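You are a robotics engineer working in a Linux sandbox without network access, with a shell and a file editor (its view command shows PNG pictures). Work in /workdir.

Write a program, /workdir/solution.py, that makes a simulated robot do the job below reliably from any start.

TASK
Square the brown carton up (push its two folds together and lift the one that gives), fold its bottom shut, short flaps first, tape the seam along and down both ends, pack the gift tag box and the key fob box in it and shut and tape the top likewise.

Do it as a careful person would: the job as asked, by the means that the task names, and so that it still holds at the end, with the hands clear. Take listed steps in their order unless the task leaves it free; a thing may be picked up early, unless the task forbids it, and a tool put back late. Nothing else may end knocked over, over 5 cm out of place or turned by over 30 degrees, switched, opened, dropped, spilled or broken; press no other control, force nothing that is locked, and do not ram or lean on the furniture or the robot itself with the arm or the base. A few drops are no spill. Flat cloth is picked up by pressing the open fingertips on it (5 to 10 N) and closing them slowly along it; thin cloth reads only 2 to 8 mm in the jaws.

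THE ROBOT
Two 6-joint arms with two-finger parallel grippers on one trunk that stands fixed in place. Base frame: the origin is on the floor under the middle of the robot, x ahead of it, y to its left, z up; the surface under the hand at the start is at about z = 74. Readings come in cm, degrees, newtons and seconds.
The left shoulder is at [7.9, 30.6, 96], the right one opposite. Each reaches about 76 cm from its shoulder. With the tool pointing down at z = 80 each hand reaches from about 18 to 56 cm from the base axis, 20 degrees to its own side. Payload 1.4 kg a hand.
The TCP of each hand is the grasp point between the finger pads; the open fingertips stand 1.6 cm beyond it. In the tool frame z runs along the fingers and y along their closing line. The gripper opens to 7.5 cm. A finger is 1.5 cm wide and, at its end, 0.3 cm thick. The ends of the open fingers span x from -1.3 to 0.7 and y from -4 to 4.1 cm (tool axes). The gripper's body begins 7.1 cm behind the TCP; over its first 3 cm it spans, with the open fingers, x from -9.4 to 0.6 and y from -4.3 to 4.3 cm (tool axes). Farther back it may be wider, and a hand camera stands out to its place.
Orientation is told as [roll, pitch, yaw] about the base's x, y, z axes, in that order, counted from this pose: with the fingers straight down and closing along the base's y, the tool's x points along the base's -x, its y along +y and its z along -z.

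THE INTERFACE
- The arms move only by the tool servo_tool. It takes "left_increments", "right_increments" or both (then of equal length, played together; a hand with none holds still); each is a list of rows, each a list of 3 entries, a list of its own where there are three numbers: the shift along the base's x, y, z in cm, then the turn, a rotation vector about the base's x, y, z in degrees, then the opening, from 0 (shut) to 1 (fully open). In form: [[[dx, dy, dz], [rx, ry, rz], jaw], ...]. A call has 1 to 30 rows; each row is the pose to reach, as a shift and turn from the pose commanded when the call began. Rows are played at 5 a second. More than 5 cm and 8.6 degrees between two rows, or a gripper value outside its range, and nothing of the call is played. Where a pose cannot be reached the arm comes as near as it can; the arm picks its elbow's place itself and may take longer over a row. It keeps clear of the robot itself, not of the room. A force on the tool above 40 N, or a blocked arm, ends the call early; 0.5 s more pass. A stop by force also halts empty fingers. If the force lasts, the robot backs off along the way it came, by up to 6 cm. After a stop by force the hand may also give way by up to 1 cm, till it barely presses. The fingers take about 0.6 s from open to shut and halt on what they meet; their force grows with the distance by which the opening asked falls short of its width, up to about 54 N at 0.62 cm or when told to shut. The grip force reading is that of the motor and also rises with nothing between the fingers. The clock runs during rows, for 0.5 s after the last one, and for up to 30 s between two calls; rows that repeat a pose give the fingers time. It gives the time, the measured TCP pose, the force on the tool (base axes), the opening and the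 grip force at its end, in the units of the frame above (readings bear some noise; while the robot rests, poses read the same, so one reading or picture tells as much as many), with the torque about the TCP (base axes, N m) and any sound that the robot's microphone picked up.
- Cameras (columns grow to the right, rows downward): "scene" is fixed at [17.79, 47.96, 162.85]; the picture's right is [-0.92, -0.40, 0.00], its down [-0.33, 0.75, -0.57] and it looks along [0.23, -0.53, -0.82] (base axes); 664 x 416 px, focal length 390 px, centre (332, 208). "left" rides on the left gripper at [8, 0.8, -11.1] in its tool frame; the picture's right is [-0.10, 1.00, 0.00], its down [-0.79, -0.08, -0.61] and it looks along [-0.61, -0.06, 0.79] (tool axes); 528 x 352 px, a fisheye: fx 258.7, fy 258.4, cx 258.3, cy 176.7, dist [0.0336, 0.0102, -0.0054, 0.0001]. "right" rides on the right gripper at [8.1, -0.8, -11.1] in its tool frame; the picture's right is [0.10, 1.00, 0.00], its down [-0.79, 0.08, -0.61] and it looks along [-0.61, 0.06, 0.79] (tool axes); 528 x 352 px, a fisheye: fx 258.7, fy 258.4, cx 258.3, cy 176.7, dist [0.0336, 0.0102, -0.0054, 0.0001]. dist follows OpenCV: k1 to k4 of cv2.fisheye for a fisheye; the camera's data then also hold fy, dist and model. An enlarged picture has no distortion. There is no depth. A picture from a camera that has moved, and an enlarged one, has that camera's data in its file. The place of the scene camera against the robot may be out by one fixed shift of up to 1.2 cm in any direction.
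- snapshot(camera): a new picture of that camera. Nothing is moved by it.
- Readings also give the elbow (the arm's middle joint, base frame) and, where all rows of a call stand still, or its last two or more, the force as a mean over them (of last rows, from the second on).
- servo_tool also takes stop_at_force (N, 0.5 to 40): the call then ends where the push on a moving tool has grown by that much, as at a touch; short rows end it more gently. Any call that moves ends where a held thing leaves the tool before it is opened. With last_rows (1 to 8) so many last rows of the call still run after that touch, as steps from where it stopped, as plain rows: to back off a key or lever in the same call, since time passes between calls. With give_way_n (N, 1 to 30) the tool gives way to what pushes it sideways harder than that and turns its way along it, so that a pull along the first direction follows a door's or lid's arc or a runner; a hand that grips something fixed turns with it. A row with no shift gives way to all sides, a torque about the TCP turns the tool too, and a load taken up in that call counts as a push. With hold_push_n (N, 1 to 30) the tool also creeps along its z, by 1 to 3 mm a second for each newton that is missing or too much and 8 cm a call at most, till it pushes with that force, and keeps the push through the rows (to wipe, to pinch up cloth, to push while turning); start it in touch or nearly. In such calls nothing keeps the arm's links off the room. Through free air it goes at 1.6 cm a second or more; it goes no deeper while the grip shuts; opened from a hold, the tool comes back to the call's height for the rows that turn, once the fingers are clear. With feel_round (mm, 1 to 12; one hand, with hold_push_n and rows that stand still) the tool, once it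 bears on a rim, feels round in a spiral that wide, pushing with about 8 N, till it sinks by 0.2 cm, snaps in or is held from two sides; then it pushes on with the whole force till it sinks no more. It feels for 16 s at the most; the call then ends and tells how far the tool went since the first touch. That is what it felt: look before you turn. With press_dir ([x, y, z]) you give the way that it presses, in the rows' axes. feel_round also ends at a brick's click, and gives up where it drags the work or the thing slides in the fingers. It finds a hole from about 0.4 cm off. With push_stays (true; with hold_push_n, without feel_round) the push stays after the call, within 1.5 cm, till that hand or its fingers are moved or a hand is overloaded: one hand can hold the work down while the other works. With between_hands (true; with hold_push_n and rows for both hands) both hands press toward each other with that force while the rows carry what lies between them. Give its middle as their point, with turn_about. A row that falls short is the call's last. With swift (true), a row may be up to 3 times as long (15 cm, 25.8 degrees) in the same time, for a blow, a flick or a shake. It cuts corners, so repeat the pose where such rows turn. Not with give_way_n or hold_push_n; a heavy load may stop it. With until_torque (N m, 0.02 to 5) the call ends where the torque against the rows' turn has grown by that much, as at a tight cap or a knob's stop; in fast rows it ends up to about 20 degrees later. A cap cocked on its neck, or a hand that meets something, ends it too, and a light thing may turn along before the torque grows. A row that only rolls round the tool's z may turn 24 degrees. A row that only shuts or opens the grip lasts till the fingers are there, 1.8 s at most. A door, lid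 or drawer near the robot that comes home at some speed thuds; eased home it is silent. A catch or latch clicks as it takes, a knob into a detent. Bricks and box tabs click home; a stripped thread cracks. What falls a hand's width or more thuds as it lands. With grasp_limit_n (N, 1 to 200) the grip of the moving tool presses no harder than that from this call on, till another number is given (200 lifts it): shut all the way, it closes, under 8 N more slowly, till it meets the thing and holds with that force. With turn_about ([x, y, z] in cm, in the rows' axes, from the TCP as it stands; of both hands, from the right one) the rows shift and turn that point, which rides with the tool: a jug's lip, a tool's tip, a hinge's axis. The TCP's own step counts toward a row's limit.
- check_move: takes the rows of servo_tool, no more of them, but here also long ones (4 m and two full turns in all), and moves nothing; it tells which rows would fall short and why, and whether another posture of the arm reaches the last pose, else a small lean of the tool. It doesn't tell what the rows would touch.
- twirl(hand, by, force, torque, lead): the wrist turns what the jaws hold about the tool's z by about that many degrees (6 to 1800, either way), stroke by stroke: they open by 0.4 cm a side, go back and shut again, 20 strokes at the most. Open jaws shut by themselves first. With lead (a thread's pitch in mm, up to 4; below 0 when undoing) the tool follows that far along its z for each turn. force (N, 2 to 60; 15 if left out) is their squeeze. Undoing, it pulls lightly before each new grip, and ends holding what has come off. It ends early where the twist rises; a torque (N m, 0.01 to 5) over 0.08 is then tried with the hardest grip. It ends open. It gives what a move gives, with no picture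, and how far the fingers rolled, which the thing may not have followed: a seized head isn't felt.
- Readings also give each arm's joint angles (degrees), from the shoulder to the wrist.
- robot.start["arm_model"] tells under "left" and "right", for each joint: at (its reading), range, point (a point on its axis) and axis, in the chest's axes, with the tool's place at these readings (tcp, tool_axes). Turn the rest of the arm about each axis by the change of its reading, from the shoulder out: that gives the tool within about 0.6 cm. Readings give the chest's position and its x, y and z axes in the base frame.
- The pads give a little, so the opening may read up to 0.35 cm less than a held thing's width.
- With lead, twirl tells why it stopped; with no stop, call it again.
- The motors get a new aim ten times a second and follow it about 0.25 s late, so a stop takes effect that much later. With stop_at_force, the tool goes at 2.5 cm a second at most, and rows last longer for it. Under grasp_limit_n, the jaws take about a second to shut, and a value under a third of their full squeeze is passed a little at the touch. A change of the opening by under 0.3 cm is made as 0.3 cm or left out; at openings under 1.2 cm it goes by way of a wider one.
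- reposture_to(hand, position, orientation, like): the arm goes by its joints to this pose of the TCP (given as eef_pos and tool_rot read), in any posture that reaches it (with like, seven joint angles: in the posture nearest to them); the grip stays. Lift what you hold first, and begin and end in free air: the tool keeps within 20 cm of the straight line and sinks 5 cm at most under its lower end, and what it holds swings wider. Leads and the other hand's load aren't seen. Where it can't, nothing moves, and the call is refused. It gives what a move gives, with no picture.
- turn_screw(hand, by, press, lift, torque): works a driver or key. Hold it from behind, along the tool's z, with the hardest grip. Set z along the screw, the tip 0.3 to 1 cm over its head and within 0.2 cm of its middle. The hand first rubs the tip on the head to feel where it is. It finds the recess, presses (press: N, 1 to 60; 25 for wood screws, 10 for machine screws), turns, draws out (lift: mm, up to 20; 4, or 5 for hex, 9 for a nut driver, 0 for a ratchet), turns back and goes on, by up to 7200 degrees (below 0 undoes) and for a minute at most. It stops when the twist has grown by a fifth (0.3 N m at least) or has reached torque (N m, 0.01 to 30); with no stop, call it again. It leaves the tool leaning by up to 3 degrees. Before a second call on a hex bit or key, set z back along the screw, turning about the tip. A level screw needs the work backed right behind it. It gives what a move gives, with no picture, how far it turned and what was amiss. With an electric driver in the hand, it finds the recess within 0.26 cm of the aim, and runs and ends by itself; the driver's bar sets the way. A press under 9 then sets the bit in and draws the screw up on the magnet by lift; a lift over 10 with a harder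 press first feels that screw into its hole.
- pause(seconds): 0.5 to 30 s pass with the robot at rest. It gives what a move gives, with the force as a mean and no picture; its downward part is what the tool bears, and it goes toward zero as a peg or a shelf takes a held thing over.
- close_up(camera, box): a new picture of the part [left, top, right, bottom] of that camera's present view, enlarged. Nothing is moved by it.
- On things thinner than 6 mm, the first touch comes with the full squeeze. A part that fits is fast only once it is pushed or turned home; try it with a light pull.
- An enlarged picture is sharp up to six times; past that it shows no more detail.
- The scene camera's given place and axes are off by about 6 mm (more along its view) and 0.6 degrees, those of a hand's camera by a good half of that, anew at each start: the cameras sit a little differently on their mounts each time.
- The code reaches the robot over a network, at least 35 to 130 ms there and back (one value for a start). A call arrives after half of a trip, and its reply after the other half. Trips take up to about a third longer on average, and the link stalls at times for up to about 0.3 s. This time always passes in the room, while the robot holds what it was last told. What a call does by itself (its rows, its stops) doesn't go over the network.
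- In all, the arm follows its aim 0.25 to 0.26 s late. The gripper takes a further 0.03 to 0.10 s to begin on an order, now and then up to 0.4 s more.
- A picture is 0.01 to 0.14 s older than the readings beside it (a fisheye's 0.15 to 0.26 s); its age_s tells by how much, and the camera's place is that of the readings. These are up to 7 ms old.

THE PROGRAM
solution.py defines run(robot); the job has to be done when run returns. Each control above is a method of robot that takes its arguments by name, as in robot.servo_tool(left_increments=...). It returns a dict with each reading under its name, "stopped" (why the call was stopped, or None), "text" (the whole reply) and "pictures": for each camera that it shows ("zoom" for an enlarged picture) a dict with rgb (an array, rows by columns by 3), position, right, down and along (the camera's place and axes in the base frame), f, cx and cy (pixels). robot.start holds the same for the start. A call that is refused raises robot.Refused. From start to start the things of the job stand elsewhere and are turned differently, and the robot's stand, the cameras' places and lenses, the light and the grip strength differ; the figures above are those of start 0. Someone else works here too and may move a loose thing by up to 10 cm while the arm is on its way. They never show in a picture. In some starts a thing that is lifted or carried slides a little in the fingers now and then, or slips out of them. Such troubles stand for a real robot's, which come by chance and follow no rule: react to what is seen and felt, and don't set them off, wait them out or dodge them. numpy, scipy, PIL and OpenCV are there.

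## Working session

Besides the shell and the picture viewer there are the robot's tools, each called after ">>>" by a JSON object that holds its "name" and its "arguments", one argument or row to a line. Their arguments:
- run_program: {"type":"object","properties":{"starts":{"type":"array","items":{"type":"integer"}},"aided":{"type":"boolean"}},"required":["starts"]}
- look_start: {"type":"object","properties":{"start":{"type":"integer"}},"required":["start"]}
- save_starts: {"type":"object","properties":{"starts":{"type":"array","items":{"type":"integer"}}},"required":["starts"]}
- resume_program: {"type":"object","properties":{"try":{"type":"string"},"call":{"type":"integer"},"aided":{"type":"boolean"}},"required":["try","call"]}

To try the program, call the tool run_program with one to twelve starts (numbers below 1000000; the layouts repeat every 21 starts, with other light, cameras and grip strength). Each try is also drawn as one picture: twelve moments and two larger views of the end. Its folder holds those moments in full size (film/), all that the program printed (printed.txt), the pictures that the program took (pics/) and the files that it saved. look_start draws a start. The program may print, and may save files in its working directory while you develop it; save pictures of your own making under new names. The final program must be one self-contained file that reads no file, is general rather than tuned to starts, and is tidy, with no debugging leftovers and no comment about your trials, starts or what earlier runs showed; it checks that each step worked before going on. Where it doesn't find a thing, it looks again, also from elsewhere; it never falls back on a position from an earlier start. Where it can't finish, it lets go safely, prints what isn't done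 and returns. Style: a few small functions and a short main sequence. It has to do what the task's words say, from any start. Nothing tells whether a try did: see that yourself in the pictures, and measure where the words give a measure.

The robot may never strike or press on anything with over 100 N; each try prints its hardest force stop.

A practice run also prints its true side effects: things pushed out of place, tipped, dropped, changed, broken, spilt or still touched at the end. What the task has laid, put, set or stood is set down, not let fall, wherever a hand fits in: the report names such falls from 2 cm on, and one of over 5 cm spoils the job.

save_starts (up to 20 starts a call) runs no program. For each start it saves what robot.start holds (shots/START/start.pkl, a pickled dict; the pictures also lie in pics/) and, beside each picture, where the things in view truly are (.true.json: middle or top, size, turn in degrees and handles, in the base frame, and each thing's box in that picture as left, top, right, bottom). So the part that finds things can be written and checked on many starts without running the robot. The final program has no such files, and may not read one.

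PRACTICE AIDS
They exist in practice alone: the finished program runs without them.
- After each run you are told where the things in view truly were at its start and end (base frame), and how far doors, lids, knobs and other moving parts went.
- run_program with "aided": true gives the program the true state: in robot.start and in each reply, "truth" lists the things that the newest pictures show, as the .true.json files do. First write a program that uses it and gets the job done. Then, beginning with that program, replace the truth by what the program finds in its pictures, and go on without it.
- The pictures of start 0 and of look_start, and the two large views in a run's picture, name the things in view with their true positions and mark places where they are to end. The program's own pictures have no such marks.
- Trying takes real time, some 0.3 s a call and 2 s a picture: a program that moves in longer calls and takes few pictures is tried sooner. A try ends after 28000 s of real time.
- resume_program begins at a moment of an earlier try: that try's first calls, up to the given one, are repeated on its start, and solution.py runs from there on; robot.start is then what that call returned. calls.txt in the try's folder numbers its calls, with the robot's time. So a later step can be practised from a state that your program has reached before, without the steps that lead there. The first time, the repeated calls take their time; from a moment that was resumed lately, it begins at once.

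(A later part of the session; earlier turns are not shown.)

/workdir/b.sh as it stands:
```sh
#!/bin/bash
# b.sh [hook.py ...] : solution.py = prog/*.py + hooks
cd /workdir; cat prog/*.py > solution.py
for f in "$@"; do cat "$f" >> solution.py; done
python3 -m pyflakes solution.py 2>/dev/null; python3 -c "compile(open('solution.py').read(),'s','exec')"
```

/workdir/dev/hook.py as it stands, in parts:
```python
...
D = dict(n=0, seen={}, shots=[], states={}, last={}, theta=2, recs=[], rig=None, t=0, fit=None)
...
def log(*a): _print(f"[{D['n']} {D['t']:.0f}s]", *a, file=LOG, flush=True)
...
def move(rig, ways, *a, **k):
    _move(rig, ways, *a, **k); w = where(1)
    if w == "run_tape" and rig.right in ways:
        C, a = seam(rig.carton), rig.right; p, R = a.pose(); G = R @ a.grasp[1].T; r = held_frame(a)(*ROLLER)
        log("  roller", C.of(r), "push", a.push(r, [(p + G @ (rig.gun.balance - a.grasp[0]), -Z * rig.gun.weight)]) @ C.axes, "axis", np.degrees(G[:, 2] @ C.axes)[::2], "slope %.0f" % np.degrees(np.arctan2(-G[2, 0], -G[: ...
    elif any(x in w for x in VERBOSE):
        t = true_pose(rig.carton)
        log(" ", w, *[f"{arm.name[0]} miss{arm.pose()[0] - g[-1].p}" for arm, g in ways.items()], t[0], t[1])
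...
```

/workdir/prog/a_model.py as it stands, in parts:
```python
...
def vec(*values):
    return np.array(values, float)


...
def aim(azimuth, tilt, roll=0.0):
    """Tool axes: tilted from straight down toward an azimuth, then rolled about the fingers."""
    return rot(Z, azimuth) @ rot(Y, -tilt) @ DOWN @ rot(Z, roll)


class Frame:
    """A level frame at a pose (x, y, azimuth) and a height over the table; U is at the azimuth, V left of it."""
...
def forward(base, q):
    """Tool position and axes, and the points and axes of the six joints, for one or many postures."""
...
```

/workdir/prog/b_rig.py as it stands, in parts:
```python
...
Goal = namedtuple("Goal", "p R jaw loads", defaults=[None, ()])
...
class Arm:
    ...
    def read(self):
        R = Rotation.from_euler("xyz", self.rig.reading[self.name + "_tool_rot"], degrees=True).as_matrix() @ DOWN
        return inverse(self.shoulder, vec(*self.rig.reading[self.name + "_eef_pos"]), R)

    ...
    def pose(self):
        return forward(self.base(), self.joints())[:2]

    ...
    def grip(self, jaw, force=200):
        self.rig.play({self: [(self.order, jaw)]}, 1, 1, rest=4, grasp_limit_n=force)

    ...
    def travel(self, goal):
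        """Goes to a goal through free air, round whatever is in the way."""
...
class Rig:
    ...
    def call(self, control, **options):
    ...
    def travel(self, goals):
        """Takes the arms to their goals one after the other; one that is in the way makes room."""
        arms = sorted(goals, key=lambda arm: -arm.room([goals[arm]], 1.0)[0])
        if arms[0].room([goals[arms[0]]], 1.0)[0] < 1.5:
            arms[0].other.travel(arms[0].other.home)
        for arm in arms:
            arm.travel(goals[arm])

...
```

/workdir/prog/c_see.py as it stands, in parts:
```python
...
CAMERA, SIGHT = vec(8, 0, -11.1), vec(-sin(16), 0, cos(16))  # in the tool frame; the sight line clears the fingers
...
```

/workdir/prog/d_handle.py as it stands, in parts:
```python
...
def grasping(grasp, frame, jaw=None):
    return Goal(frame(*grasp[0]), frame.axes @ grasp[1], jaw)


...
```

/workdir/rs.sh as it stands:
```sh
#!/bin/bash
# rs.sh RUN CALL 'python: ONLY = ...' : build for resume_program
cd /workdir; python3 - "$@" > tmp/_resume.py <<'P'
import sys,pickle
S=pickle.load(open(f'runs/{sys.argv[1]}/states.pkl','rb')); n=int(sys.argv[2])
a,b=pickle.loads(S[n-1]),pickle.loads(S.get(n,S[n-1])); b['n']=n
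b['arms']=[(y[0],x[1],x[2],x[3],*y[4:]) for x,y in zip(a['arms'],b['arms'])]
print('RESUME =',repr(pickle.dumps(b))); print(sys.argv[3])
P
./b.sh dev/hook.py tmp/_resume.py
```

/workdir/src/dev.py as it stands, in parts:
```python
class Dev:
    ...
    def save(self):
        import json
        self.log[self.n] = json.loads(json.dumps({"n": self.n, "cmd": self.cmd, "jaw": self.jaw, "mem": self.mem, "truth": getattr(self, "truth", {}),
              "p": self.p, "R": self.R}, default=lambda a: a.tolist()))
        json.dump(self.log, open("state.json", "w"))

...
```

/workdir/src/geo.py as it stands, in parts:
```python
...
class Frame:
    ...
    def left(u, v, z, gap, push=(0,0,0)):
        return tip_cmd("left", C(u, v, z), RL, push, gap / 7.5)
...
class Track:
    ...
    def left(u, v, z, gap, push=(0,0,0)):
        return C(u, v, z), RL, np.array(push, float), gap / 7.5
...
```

View /workdir/tmp/m.png

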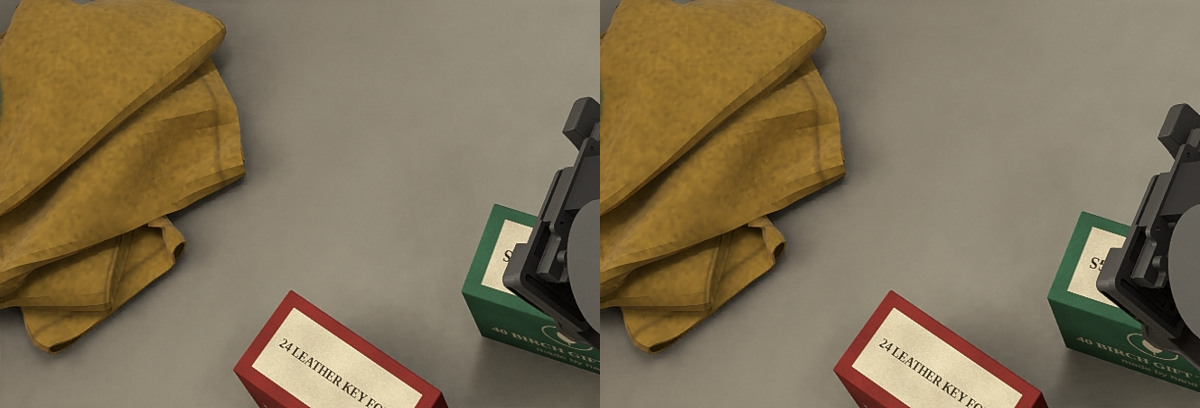

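```bash
cd /workdir && cat > tmp/p1.py <<'E'
def probe(rig):
    a=rig.right; t=rig.tags; pose=vec(50,12,0)
    R=aim(-80,48); rig.left.travel(Goal(vec(47,12,82)-R@(SIGHT*30+CAMERA),R,1.0))
    def tr(tag):
        rig.call("pause",seconds=.5)
        r=rig.robot.close_up(camera="left",box=[130,0,400,190]); cv2.imwrite(f"z{D['n']}.png",r["pictures"]["zoom"]["rgb"][::-1,::-1,::-1])
        log(tag,"read",forward(a.shoulder,a.read())[0],"order",forward(a.shoulder,a.order)[0],"model",a.pose()[0],D["seen"].get("gift tag box"))
    a.move(grasping(a.grasp,Frame(pose))); tr("unloaded")
    with suppress(Failed): a.grip(.89)
    tr("open")
ONLY=[("probe",probe)]; tidy_up=lambda rig:0
E
./rs.sh 111_start21 71 "$(cat tmp/p1.py)"; cat > dev/zz.py <<'E'
import sys,glob; from PIL import Image
F=sorted(glob.glob(f'/workdir/runs/{sys.argv[1]}/z*.png')); c=int(sys.argv[2]); w=1500//c; I=[Image.open(f) for f in F]; h=w*I[0].height//I[0].width
m=Image.new('RGB',(w*c,h*(-(-len(I)//c)))); [m.paste(i.resize((w,h)),(w*(k%c),h*(k//c))) for k,i in enumerate(I)]; m.save('/workdir/tmp/m.png')
E
```

```text
(no output)
```

>>> {"name": "resume_program", "arguments": {
  "try": "111_start21",
  "call": 71,
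  "aided": true
}}

```text
start 21: the program ran to its end; ended at 120 s after 7 calls; force stops 0; side effects: none; picture: runs/114_start21/film.png
truly, at the start (base frame, cm): brown carton middle [45.4, -25.7, 74.2], turned -101.0 degrees; gift tag box middle [63.6, -5.3, 77.7], turned -51.0 degrees; brown carton inside top [41.1, -24.9, 81.8], turned -101.0 degrees; key fob box middle [57.7, 8.7, 77.0], turned 59.0 degrees; brown carton back bottom flap middle [33.8, -38.7, 75.1], turned to 0.0 degrees (shut 90.0, open 0.0); brown carton front bottom flap middle [36.7, -24.0, 74.2], turned to 0.0 degrees (shut 90.0, open 0.0); brown carton left bottom flap middle [37.8, -20.6, 74.8], turned to 0.0 degrees (shut 90.0, open 0.0); brown carton back wall middle [42.5, -40.4, 75.1], turned to 178.0 degrees (shut 90.0, open 0.0); brown carton left wall middle [46.1, -22.3, 74.8], turned to 2.0 degrees (shut 90.0, open 0.0); brown carton back top flap middle [51.2, -42.2, 75.1], turned to 0.0 degrees (shut 90.0, open 0.0); brown carton left top flap middle [54.5, -24.0, 74.8], turned to 0.0 degrees (shut 90.0, open 0.0); brown carton front top flap middle [54.2, -27.5, 74.2], turned to 0.0 degrees (shut 90.0, open 0.0)
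truly, at the end (base frame, cm): brown carton middle [45.4, -25.7, 74.2], turned -101.0 degrees; gift tag box middle [50.1, 12.3, 77.7], turned -88.0 degrees; brown carton inside top [41.1, -24.9, 81.8], turned -101.0 degrees; key fob box middle [61.0, 21.1, 77.0], turned 79.0 degrees; brown carton left bottom flap middle [37.8, -20.6, 74.8], turned to 0.0 degrees (shut 90.0, open 0.0); brown carton left wall middle [46.1, -22.3, 74.8], turned to 2.0 degrees (shut 90.0, open 0.0); brown carton left top flap middle [54.5, -24.0, 74.8], turned to 0.0 degrees (shut 90.0, open 0.0); yellow t-shirt middle [85.4, 12.3, 76.2], its own corners (two of the hem, then the upper outer ends) [[80.3, 10.0, 74.3], [85.8, 12.9, 74.2], [88.6, 6.1, 74.1], [81.0, 23.8, 74.1]], the middle of its top edge [89.9, 15.8, 74.2], 22% lying open; brown carton front bottom flap middle [36.7, -24.0, 74.2], turned to 0.0 degrees (shut 90.0, open 0.0); brown carton front top flap middle [54.2, -27.5, 74.2], turned to 0.0 degrees (shut 90.0, open 0.0)
truly, parts that move: brown carton back bottom flap turns from 90 (shut) to 0 (open) degrees: 0 at the start, 0 to 0 on the way, 0 at the end; brown carton front bottom flap turns from 90 (shut) to 0 (open) degrees: 0 at the start, 0 to 0 on the way, 0 at the end; brown carton left bottom flap turns from 90 (shut) to 0 (open) degrees: 0 at the start, 0 to 0 on the way, 0 at the end; brown carton back wall turns from 90 (shut) to 0 (open) degrees: 178 at the start, 178 to 178 on the way, 178 at the end; brown carton left wall turns from 90 (shut) to 0 (open) degrees: 2 at the start, 2 to 2 on the way, 2 at the end; brown carton back top flap turns from 90 (shut) to 0 (open) degrees: 0 at the start, 0 to 0 on the way, 0 at the end; brown carton left top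 flap turns from 90 (shut) to 0 (open) degrees: 0 at the start, 0 to 0 on the way, 0 at the end; brown carton front top flap turns from 90 (shut) to 0 (open) degrees: 0 at the start, 0 to 0 on the way, 0 at the end
[78] Done.
```

```bash
cd /workdir && cut -c1-330 runs/114_start21/log.txt; python3 dev/zz.py 114_start21 2
```

```text
[71 0s] ===== probe
[75 117s] unloaded read [47.8 14.1 83.2] order [46.9 13.7 80.2] model [49.6 12.5 82.1] {'name': 'gift tag box', 'centre': [50.1, 12.3, 77.8], 'size': [5.2, 12.5, 7.5], 'yaw': -88.0, 'tilt': 2, 'foot_top_z': [74.0, 81.7]}
[78 120s] open read [47.3 13.8 81.4] order [46.9 13.7 80.2] model [49.  12.1 80.3] {'name': 'gift tag box', 'centre': [50.1, 12.3, 77.7], 'size': [5.2, 12.5, 7.5], 'yaw': -88.0, 'tilt': 0, 'foot_top_z': [74.0, 81.5]}
[78 120s] Done.
```

View /workdir/tmp/m.png

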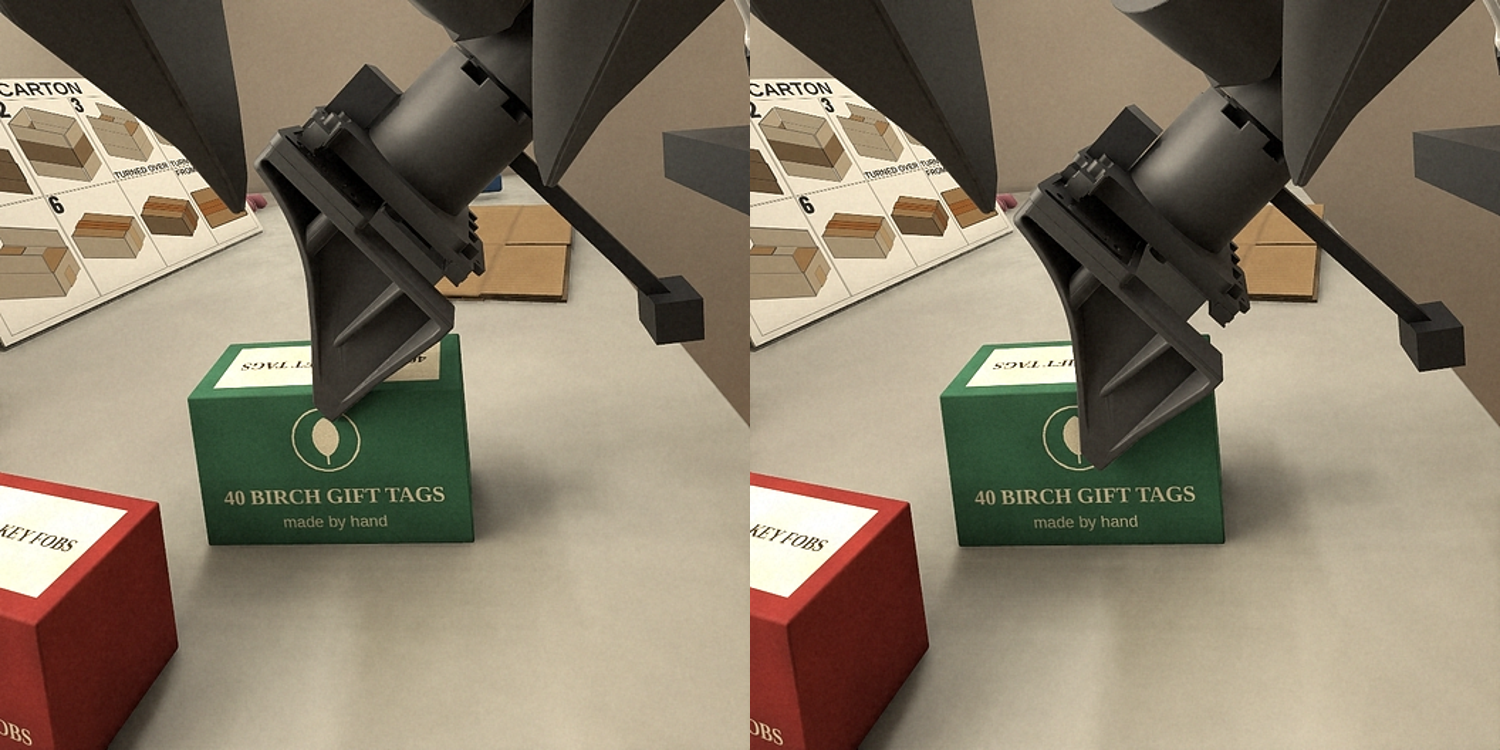

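```bash
cd /workdir && wc -l prog/* && cat prog/a_model.py
```

```text
  284 prog/a_model.py
  231 prog/b_rig.py
  257 prog/c_see.py
  129 prog/d_handle.py
  439 prog/e_carton.py
   81 prog/f_main.py
 1421 total
"""Squares up a flat carton, shuts and tapes its bottom, packs two boxes in it, shuts and tapes its top.

Lengths are in cm, angles in degrees and forces in N, in the robot's base frame. Things are found by
fitting their outlines to the pictures of the two hand cameras. The joints are soft, so a push is
made by commanding the joint deflection that goes with it, and it is felt the same way.
"""
from collections import namedtuple
from contextlib import contextmanager, suppress
from functools import cached_property
from itertools import islice, product

import cv2
import numpy as np
from scipy.ndimage import map_coordinates
from scipy.optimize import least_squares
from scipy.spatial.distance import cdist
from scipy.spatial.transform import Rotation

X, Y, Z = np.eye(3)
NONE = np.zeros(3)
DOWN = np.diag([-1.0, 1.0, -1.0])
TABLE = 74.0


class Failed(Exception):
    """A step didn't work out."""


def check(condition, trouble):
    if not condition:
        raise Failed(trouble)


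# ---------------------------------------------------------------- geometry

def vec(*values):
    return np.array(values, float)


def length(v):
    return np.linalg.norm(v, axis=-1)


def unit(v):
    return v / max(length(v), 1e-9)


def sin(degrees):
    return np.sin(np.radians(degrees))


def cos(degrees):
    return np.cos(np.radians(degrees))


def bearing(v):
    return np.degrees(np.arctan2(v[1], v[0]))


def wrap(angle, near=0.0, period=360):
    return near + (angle - near + period / 2) % period - period / 2


def rot(axis, degrees):
    """Rotation about a unit axis; an array of angles gives a stack of matrices."""
    a = np.asarray(degrees, float)[..., None, None]
    K = np.array([[0, -axis[2], axis[1]], [axis[2], 0, -axis[0]], [-axis[1], axis[0], 0]])
    return np.eye(3) + sin(a) * K + (1 - cos(a)) * (K @ K)


def to_rotvec(R):
    return Rotation.from_matrix(R).as_rotvec(degrees=True)


def from_rotvec(v):
    return Rotation.from_rotvec(v, degrees=True).as_matrix()


def aim(azimuth, tilt, roll=0.0):
    """Tool axes: tilted from straight down toward an azimuth, then rolled about the fingers."""
    return rot(Z, azimuth) @ rot(Y, -tilt) @ DOWN @ rot(Z, roll)


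class Frame:
    """A level frame at a pose (x, y, azimuth) and a height over the table; U is at the azimuth, V left of it."""

    def __init__(self, pose, height=0.0):
        self.origin, self.azimuth, self.axes = vec(*pose[:2], TABLE + height), pose[2], rot(Z, pose[2])
        self.U, self.V = self.axes.T[:2]

    def __call__(self, u, v, z):
        return self.origin + self.axes @ vec(u, v, z)

    def of(self, point):
        return (point - self.origin) @ self.axes


def between(start, end):
    """Poses along the straight way from one to the other."""
    return np.linspace(start, end, int(length((vec(*end) - start) / vec(3, 3, 10))) + 2)


def near(pose, goal, distance, angle):
    return length(pose[:2] - goal[:2]) < distance and abs(wrap(pose[2] - goal[2], period=180)) < angle


class Solid(namedtuple("Solid", "centre axes half round", defaults=[False])):
    """A cuboid, or a disc about its third axis."""
    CUBE = np.array(list(product((-1, 1), repeat=3)))
    DISC = np.array([(cos(a), sin(a), z) for a in range(0, 360, 20) for z in (-1, 1)])

    def moved(self, R, shift):
        return self._replace(centre=R @ self.centre + shift, axes=R @ self.axes)

    def corners(self):
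        return self.centre + ((self.DISC if self.round else self.CUBE) * self.half) @ self.axes.T

    def surface(self):
        grid = np.array(list(product(*(np.linspace(-1, 1, int(half / 2) + 2) for half in self.half))))
        return self.corners() if self.round else self.centre + (grid * self.half) @ self.axes.T

    def distance(self, points):
        local = np.abs((points - self.centre) @ self.axes)
        if self.round:
            local[..., :2] = np.hypot(local[..., :1], local[..., 1:2]) * vec(1, 0)
        out = local - self.half
        return length(np.maximum(out, 0)) + np.minimum(out.max(-1), 0)


def block(low, high):
    return Solid((vec(*low) + high) / 2, np.eye(3), (vec(*high) - low) / 2)


# ---------------------------------------------------------------- the arms' build

LIMITS = np.array([[-148, 148], [-88, 118], [34, 175], [-88, 88], [-88, 88], [-118, 118]])
STIFFNESS = np.radians(vec(80, 80, 80, 10, 10, 10)) * 100  # N cm per degree
FRICTION = vec(50, 60, 50, 8, 8, 6)  # N cm
UPPER_ARM, FOREARM, WRIST, HAND = vec(0, 0, 26.4), vec(24.5, 0, 6), vec(7.4, 0, 0), vec(4.4, 0, 16.63)
TIP = vec(-0.3, 0, 1.6)
OPENING = 7.5


def forward(base, q):
    """Tool position and axes, and the points and axes of the six joints, for one or many postures."""
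    q = np.moveaxis(q, -1, 0)
    swivel = rot(Z, q[0])
    upper, fore, wrist = (swivel @ rot(Y, a) for a in (q[1], q[1] + q[2] - 90, q[1] + q[2] + q[3] - 90))
    R = wrist @ rot(Z, -q[4]) @ rot(X, q[5]) @ rot(Y, 90)
    chain = base + np.cumsum([swivel @ NONE, swivel @ X * 2, upper @ UPPER_ARM, fore @ FOREARM, wrist @ WRIST,
                              R @ NONE], axis=0)
    axes = [swivel @ Z, upper @ Y, upper @ Y, upper @ Y, -wrist @ Z, R @ Z]
    return chain[5] + R @ HAND, R, chain, np.array(axes)


def inverse(base, p, R):
    """Joint angles for a tool pose; beyond the arm's length the elbow comes out stretched, past its limit."""
    wrist = p - R @ HAND - base
    swivel = bearing(wrist)
    R, wrist = rot(Z, -swivel) @ R, rot(Z, -swivel) @ wrist
    sideways = -np.degrees(np.arcsin(np.clip(R[1, 2], -1, 1)))
    pitch = np.degrees(np.arctan2(-R[2, 2], R[0, 2]))
    roll = bearing(((rot(Y, pitch) @ rot(Z, -sideways)).T @ R[:, 1])[1:])
    x, _, z = wrist - rot(Y, pitch) @ WRIST - 2 * X
    a, b, d = length(UPPER_ARM), length(FOREARM), np.hypot(x, z)
    at_shoulder, at_elbow = np.degrees(np.arccos(np.clip([(a * a + d * d - b * b) / (2 * a * d),
                                                          (a * a + b * b - d * d) / (2 * a * b)], -1, 1)))
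    lift, elbow = bearing((z, x)) - at_shoulder, 180 - at_elbow + bearing(FOREARM[::2])
    return vec(swivel, lift, elbow, wrap(pitch - lift - elbow + 90), sideways, roll)


def margin(q):
    return np.minimum(q - LIMITS[:, 0], LIMITS[:, 1] - q).min()


def levers(base, q, point):
    """Joint torques per newton at a point that moves with the hand."""
    _, _, chain, axes = forward(base, q)
    return np.cross(axes, point - chain)


def hand_parts(jaw):
    """Surface points of the two fingers, the body, the motor and the camera, in the tool frame."""
    profile = [(1.6, -0.7, .25), (0.4, -1.7, .4), (-0.8, -2.8, .6), (-2, -3.8, 1), (-3.4, -5, 1.6),
               (-4.7, -7, 2.2), (-5.6, -9.5, 2.6)]
    finger = np.array([(x, jaw * OPENING / 2 + y, z) for z, back, thick in profile
                       for x in np.linspace(back, .65, int(1.8 - back / 2.5) + 1) for y in (0, thick)])
    body = [(x, y, z) for x in np.linspace(-9.5, .6, 5) for y in (-4.3, 0, 4.3) for z in (-7, -9.4)]
    motor = [(-4.4 + 3.5 * cos(a), 3.5 * sin(a), z) for a in range(0, 360, 60) for z in (-12, -16, -20)]
    camera = list(product((6.9, 10.1), (-1.9, 1.9), (-10.9, -14.1))) + [(x, 0, -12) for x in (1, 3, 5)]
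    return [finger, finger * vec(1, -1, 1), np.array(body), np.array(motor), np.array(camera)]


# ---------------------------------------------------------------- the things

CARD = 0.35
HALF_LENGTH, HALF_WIDTH, HALF_HEIGHT, FLAP = 11.0, 7.5, 5.05, 7.6
STANCES = {"standing": np.eye(3), "lying": np.column_stack([X, Z, -Y]), "on end": rot(Y, 90)}
ROLLER = vec(23.55, -3.35, 2.9)  # from the table under the middle of the tape gun's handle
ROOM = [block((-50, -200, 0), (200, 200, TABLE)), block((-15, -43, 0), (15, 43, 89)),
        block((-9, -3.5, 0), (-2, 3.5, 170)), block((69, -90, 0), (200, 60, 78)),
        block((74, -60, 0), (200, 20, 104))]


class Shape(namedtuple("Shape", "solids")):
    """A form that doesn't bend."""

    def bent(self, amounts):
        return self


class Form(namedtuple("Form", "stance shear far near short below", defaults=[0, 0, 0, 0])):
    """The carton's shape: its corner angle, and how far its two long flaps, its short flaps and the flaps
    of its other end are folded in. Its length lies at its azimuth."""

    def bent(self, amounts):
        """The form with its first four angles changed, each in units of how much it tends to vary."""
        play = 0 if self == FLAT else vec(10, 0, 0, 0) if self.stance == "lying" else vec(2, 10, 10, 10)
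        return Form(self.stance, *(self[1:5] + play * amounts), self.below)

    @cached_property
    def solids(self):
        slant = vec(cos(self.shear), sin(self.shear), 0)
        walls = [(-slant * HALF_WIDTH, X, HALF_LENGTH, HALF_HEIGHT, self.far),
                 (slant * HALF_WIDTH, -X, HALF_LENGTH, HALF_HEIGHT, self.near),
                 (X * HALF_LENGTH, slant, HALF_WIDTH, HALF_HEIGHT - CARD, self.short),
                 (-X * HALF_LENGTH, -slant, HALF_WIDTH, HALF_HEIGHT - CARD, self.short)]
        cards = []
        for middle, along, width, height, above in walls:
            inward = vec(-along[1], along[0], 0)
            middle = middle - inward * CARD / 2
            cards.append(Solid(middle, np.column_stack([along, Z, inward]), vec(width, height, CARD / 2)))
            for up, fold in ((Z, above), (-Z, self.below)):
                out, face = up * cos(fold) + inward * sin(fold), inward * cos(fold) - up * sin(fold)
                cards.append(Solid(middle + up * height + out * FLAP / 2, np.column_stack([along, out, face]),
                                   vec(width - .3, FLAP / 2, CARD / 2)))
        cards = [card.moved(STANCES[self.stance], 0) for card in cards]
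        lowest = min(card.centre[2] - np.abs(card.axes[2]) @ card.half for card in cards)
        cards = [card.moved(np.eye(3), -Z * lowest) for card in cards]
        if self == FLAT:  # only its upper layer shows, and the tips of the long flaps under it
            return cards[3:6] + cards[9:] + [card._replace(half=card.half - 2 * X) for card in cards[1:3]]
        return cards


FLAT = Form("lying", 2)


class Thing:
    """Something on the table: its colour, its shape and where it is believed to be."""
    coloured, doubted = slice(None), NONE

    def __init__(self, name, colour, form, pose):
        self.name, self.colour, self.form, self.pose = name, colour, form, vec(*pose)

    def solids(self, pose=None, form=None):
        frame = Frame(self.pose if pose is None else pose)
        return [solid.moved(frame.axes, frame.origin) for solid in (form or self.form).solids]

    def middle(self):
        return np.mean([solid.centre for solid in self.solids()[self.coloured]], axis=0)


class Box(Thing):
    """A small box, with its length at its azimuth. Grasps are tool poses in its own frame."""
    weight, squeeze, period, jaw, skews = 2.4, 28, 180, 1.0, (0, -14, 14)

    def __init__(self, name, colour, size, pose):
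        self.width, self.height, self.balance = size[1], size[2], Z * size[2] / 2
        self.grasps = [(self.balance + Z * 1.5 - rot(Z, way) @ X * sin(tilt) * 2, aim(way, tilt))
                       for tilt in (30, 15, 45, 0, 60, -15, -30, -45) for way in (0, 180)]
        super().__init__(name, colour, Shape([Solid(self.balance, np.eye(3), vec(*size) / 2 - .1)]), pose)


class Gun(Thing):
    """The tape gun as it lies, with its handle at its azimuth: handle, hub, roll, roller and side plate."""
    weight, squeeze, period, width, jaw, balance, coloured = 4.3, 200, 360, 2.2, .7, vec(11, 1.2, 2.9), slice(2)
    grasps, skews = [(vec(3, 0, 2.4), aim(0, tilt)) for tilt in (30, 20, 40, 10, 50)], (0,)

    def __init__(self, name, colour, pose):
        solids = [block((-6, -1, 1.2), (7, 1, 4.6)), Solid(vec(13.05, 2.5, 5.2), np.eye(3), vec(3.8, 3.8, .3), True),
                  Solid(vec(13.05, 2.5, 2.9), np.eye(3), vec(5.45, 5.45, 2.4), True),
                  Solid(ROLLER, np.eye(3), vec(1.2, 1.2, 2.9), True), block((7, -4, 0), (23.5, 1, .5))]
        super().__init__(name, colour, Shape(solids), pose)
        self.home = self.pose
```

```bash
cd /workdir && cat prog/b_rig.py
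```

```text
# ---------------------------------------------------------------- moving

# A true tool pose; loads are the (point, force) pairs that act on the hand there.
Goal = namedtuple("Goal", "p R jaw loads", defaults=[None, ()])


def fingertip(tip, R, jaw=0.0, push=NONE):
    return Goal(tip - R @ TIP, R, jaw, [(tip, -push)])


class Arm:
    """One arm: its calibration, what it was last told and what it holds."""

    def __init__(self, rig, name, side):
        self.rig, self.name, self.side = rig, name, side
        self.shoulder = vec(6, 30 * side, 96)
        self.home = Goal(vec(25, 22 * side, 111), aim(-45 * side, 40), 1.0)
        self.errors = np.zeros(15)  # joint zeros, tool shift, camera shift, camera turn
        self.order, self.give = self.read(), np.zeros(6)  # the commanded angles, and how far loads bend them
        self.jaw, self.held, self.grasp, self.casts, self.adrift = 1.0, None, None, [], False
        middle = vec(35, 25 * side, 90)
        self.drift = np.radians(levers(self.shoulder, inverse(self.shoulder, middle, DOWN), middle))
        camera, (p, R, _, _) = rig.reading["pictures"][name], forward(self.shoulder, self.order)
        self.mount = R.T @ (camera["position"] - p), R.T @ camera_axes(camera)

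    @property
    def other(self):
        return self.rig.arms[self.side > 0]

    def base(self, errors=None):
        """The true shoulder: whatever the joint zeros, the readings are nearly right in the middle of the range."""
        errors = self.errors if errors is None else errors
        return self.shoulder + errors[6:9] - errors[:6] @ self.drift

    def read(self):
        R = Rotation.from_euler("xyz", self.rig.reading[self.name + "_tool_rot"], degrees=True).as_matrix() @ DOWN
        return inverse(self.shoulder, vec(*self.rig.reading[self.name + "_eef_pos"]), R)

    def anchor(self):
        """A call that ended early leaves the commanded pose unknown; this sets it anew, once there is room."""
        p, R = forward(self.shoulder, self.order)[:2]
        with suppress(self.rig.robot.Refused):
            self.rig.robot.reposture_to(hand=self.name, position=p.tolist(),
                                        orientation=Rotation.from_matrix(R @ DOWN).as_euler("xyz", degrees=True).tolist(),
                                        like=list(self.rig.reading[self.name + "_joint angles"]))
            self.adrift = False

    def joints(self):
        return self.read() + self.errors[:6]

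    def pose(self):
        return forward(self.base(), self.joints())[:2]

    def tip(self):
        p, R = self.pose()
        return p + R @ TIP

    def gap(self):
        return self.rig.reading[self.name + "_finger_gap"]

    def push(self, point, loads=()):
        """The force that the hand puts out at a point, beyond bearing the known loads."""
        base, q = self.base(), self.joints()
        torque = (self.order - self.read()) * STIFFNESS + sum(levers(base, q, at) @ force for at, force in loads)
        return np.linalg.lstsq(levers(base, q, point) / FRICTION[:, None], torque / FRICTION, rcond=None)[0]

    def solve(self, goal):
        """The command for a goal, and how far the goal's loads bend the joints."""
        q = inverse(self.base(), goal.p, goal.R)
        give = sum((levers(self.base(), q, at) @ force for at, force in goal.loads), np.zeros(6)) / STIFFNESS
        return q - give - self.errors[:6], give

    def slack(self, goals):
        return min(margin(self.solve(goal)[0]) for goal in goals)

    def move(self, *goals, **pace):
        self.rig.move({self: goals}, **pace)

    def grip(self, jaw, force=200):
        self.rig.play({self: [(self.order, jaw)]}, 1, 1, rest=4, grasp_limit_n=force)

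    def spheres(self, postures, jaw):
        """Centres and radii of spheres over the hand, what it holds and the links, for many postures."""
        p, R, chain, _ = forward(self.base(), postures)
        load = [(solid.surface() - self.grasp[0]) @ self.grasp[1] for solid in self.held.form.solids] if self.held else []
        points = np.vstack(hand_parts(jaw) + load)
        links = [chain[i] + (chain[i + 1] - chain[i]) * t for i, n in ((1, 3), (2, 6), (3, 2))
                 for t in np.linspace(0, 1, n + 1)[1:]]
        centres = np.concatenate([p[:, None] + points @ R.transpose(0, 2, 1), np.stack(links, 1)], 1)
        return centres, np.r_[np.zeros(len(points)), np.full(len(links), 3.5)]

    def clearance(self, postures, jaw, skip=None):
        """For each posture, the least distance to the room, the things, the other arm and the shoulder."""
        centres, radii = self.spheres(postures, jaw)
        things = [thing for thing in self.rig.things if thing not in (skip, self.held, self.other.held)]
        gaps = np.min([s.distance(centres) for s in ROOM + [s for thing in things for s in thing.solids()]], axis=0)
        points, sizes = self.other.spheres(self.other.joints()[None], self.other.jaw)
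        apart = (cdist(centres.reshape(-1, 3), points[0]) - sizes).min(1).reshape(gaps.shape) - 2.5
        own = np.where(radii, np.inf, length(centres - self.shoulder) - 5.5)
        return (np.min([gaps, apart, own], axis=0) - radii).min(1)

    def room(self, goals, jaw, skip=None):
        return self.clearance(np.array([inverse(self.base(), goal.p, goal.R) for goal in goals]), jaw, skip)

    def route(self, corners, jaw):
        """Postures along a route in joint space, and by how much it keeps clear of everything."""
        legs = [np.linspace(a, b, int(np.abs(b - a).max() / 3) + 2)[1:] for a, b in zip(corners, corners[1:])]
        postures = np.vstack([corners[0], *legs])
        gaps = self.clearance(postures, jaw)
        gone = np.r_[0, np.cumsum(length(np.diff(forward(NONE, postures)[0], axis=0)))]
        need = np.minimum(2.5, np.minimum(gaps[0] + gone / 6, gaps[-1] + (gone[-1] - gone) / 6) - .4)
        return postures, (gaps - need).min()

    def detours(self, start, end):
        """Routes to try: straight, over the top, by way of home, then through random postures."""
        def raised(q, height):
            p, R, _, _ = forward(NONE, q)
            return np.clip(inverse(NONE, p + Z * height, R), LIMITS[:, 0] + 8, LIMITS[:, 1] - 8)
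        yield [start, end]
        for height in (5, 10, 16):
            yield [start, raised((start + end) / 2, height), end]
            yield [start, raised(start, height), raised(end, height), end]
        yield [start, raised(start, 5), inverse(self.shoulder, *self.home[:2]), raised(end, 5), end]
        chance = np.random.default_rng(0)
        for spread in np.linspace(6, 30, 150):
            yield [start, *(raised(q + chance.normal(0, spread, 6), 6) for q in (start, end)), end]

    def travel(self, goal):
        """Goes to a goal through free air, round whatever is in the way."""
        (order, give), zeros = self.solve(goal), self.errors[:6]
        check(margin(order) >= 0, f"the {self.name} arm can't reach {goal.p.round()}")
        jaw, best = self.jaw if goal.jaw is None else goal.jaw, (None, -np.inf)
        for corners in self.detours(self.order + self.give + zeros, order + give + zeros):
            best = max(best, self.route(corners, max(jaw, self.jaw)), key=lambda route: route[1])
            if best[1] >= 0:
                break
        check(best[1] > -1, f"the {self.name} arm has no free way to {goal.p.round()}")
        postures = best[0] - np.linspace(self.give, give, len(best[0])) - zeros
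        self.give = give
        self.rig.play({self: [(q, jaw) for q in spaced(postures)]}, step=4.8, turn=8.4)

    def look(self):
        self.rig.call("pause", seconds=.5)
        return View(self, self.rig.robot.snapshot(camera=self.name)["pictures"][self.name])


class Rig:
    """The two arms and what is known of the things around them."""

    def __init__(self, robot):
        self.robot, self.reading, self.heard = robot, robot.start, []
        self.carton = Thing("brown carton", "brown", FLAT, (48, -22, -85))
        self.tags = Box("gift tag box", "green", (12.5, 5.2, 7.5), (50, 10, 0))
        self.fobs = Box("key fob box", "red", (11, 5, 6), (50, 10, 0))
        self.gun = Gun("tape gun", "blue", (43, -53, 0))
        self.things = [self.carton, self.tags, self.fobs, self.gun]
        self.arms = self.left, self.right = Arm(self, "left", 1), Arm(self, "right", -1)

    def call(self, control, **options):
        try:
            self.reading = getattr(self.robot, control)(**options)
        except self.robot.Refused as refusal:
            self.reading = {**self.reading, "text": "", "stopped": str(refusal)}
        lines = self.reading["text"].splitlines()
        self.heard += [sound for line in lines if line.startswith("heard:") for sound in line[6:].strip().split(", ")]
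        trouble = self.reading["stopped"] or next((line for line in lines if "out of reach" in line), None)
        for arm in self.arms if trouble else ():
            arm.order, arm.give, arm.adrift = arm.read(), np.zeros(6), True
        check(not trouble, trouble)

    def play(self, orders, step, turn, rest=0, **options):
        """Leads the arms together through lists of (joint command, jaw), on straight lines."""
        for arm in orders:
            if arm.adrift:
                arm.anchor()
        rows = {arm: [] for arm in orders}
        start = last = {arm: forward(arm.shoulder, arm.order)[:2] for arm in orders}
        for stage in zip(*orders.values()):
            ends = {arm: forward(arm.shoulder, q)[:2] for arm, (q, _) in zip(orders, stage)}
            legs = {arm: (p - last[arm][0], to_rotvec(R @ last[arm][1].T)) for arm, (p, R) in ends.items()}
            count = int(max(max(length(d) / step, length(w) / turn) for d, w in legs.values())) + 1
            for arm, (_, jaw) in zip(orders, stage):
                arm.jaw = arm.jaw if jaw is None else jaw
                (p, R), (d, w) = last[arm], legs[arm]
                rows[arm] += [(p + d * t, from_rotvec(w * t) @ R, float(arm.jaw)) for t in np.arange(1, count + 1) / count]
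            last = ends
        rows = {arm: way + way[-1:] * rest for arm, way in rows.items()}
        while any(rows.values()):
            count = min(min(30, within_half_turn(start[arm][1], way)) for arm, way in rows.items())
            for arm, way in rows.items():
                (p0, R0), rows[arm], start[arm] = start[arm], way[count:], way[count - 1][:2]
                options[arm.name + "_increments"] = [[(p - p0).tolist(), to_rotvec(R @ R0.T).tolist(), jaw]
                                                     for p, R, jaw in way[:count]]
                arm.order = inverse(arm.shoulder, *start[arm])
            self.call("servo_tool", **options)

    def move(self, ways, step=1.0, turn=6.0, rest=0):
        """Moves one arm, or both together, through lists of goals."""
        for arm, goals in ways.items():
            check(arm.slack(goals) >= 0, f"the {arm.name} arm can't reach all of the way to {goals[-1].p.round()}")
        for arm, goals in ways.items():
            arm.give = arm.solve(goals[-1])[1]
        self.play({arm: [(arm.solve(goal)[0], goal.jaw) for goal in goals] for arm, goals in ways.items()},
                  step, turn, rest)

    def travel(self, goals):
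        """Takes the arms to their goals one after the other; one that is in the way makes room."""
        arms = sorted(goals, key=lambda arm: -arm.room([goals[arm]], 1.0)[0])
        if arms[0].room([goals[arms[0]]], 1.0)[0] < 1.5:
            arms[0].other.travel(arms[0].other.home)
        for arm in arms:
            arm.travel(goals[arm])

    def both(self, goal, *stages, **pace):
        """Moves both arms through goal(arm, *stage) for each stage."""
        self.move({arm: [goal(arm, *stage) for stage in stages] for arm in self.arms}, **pace)


def within_half_turn(R0, rows):
    return next((i for i, row in enumerate(rows) if np.trace(row[1] @ R0.T) < -.9), len(rows))


def spaced(postures):
    """The same route with one posture for each row that the servo plays."""
    p, R, _, _ = forward(NONE, postures)
    turns = length(to_rotvec(R[1:] @ R[:-1].transpose(0, 2, 1)))
    rows = np.r_[0, np.cumsum(np.maximum(length(np.diff(p, axis=0)) / 3.5, turns / 7.5) + 1e-6)]
    marks = np.linspace(0, rows[-1], int(rows[-1]) + 2)[1:]
    return np.column_stack([np.interp(marks, rows, q) for q in postures.T])
```

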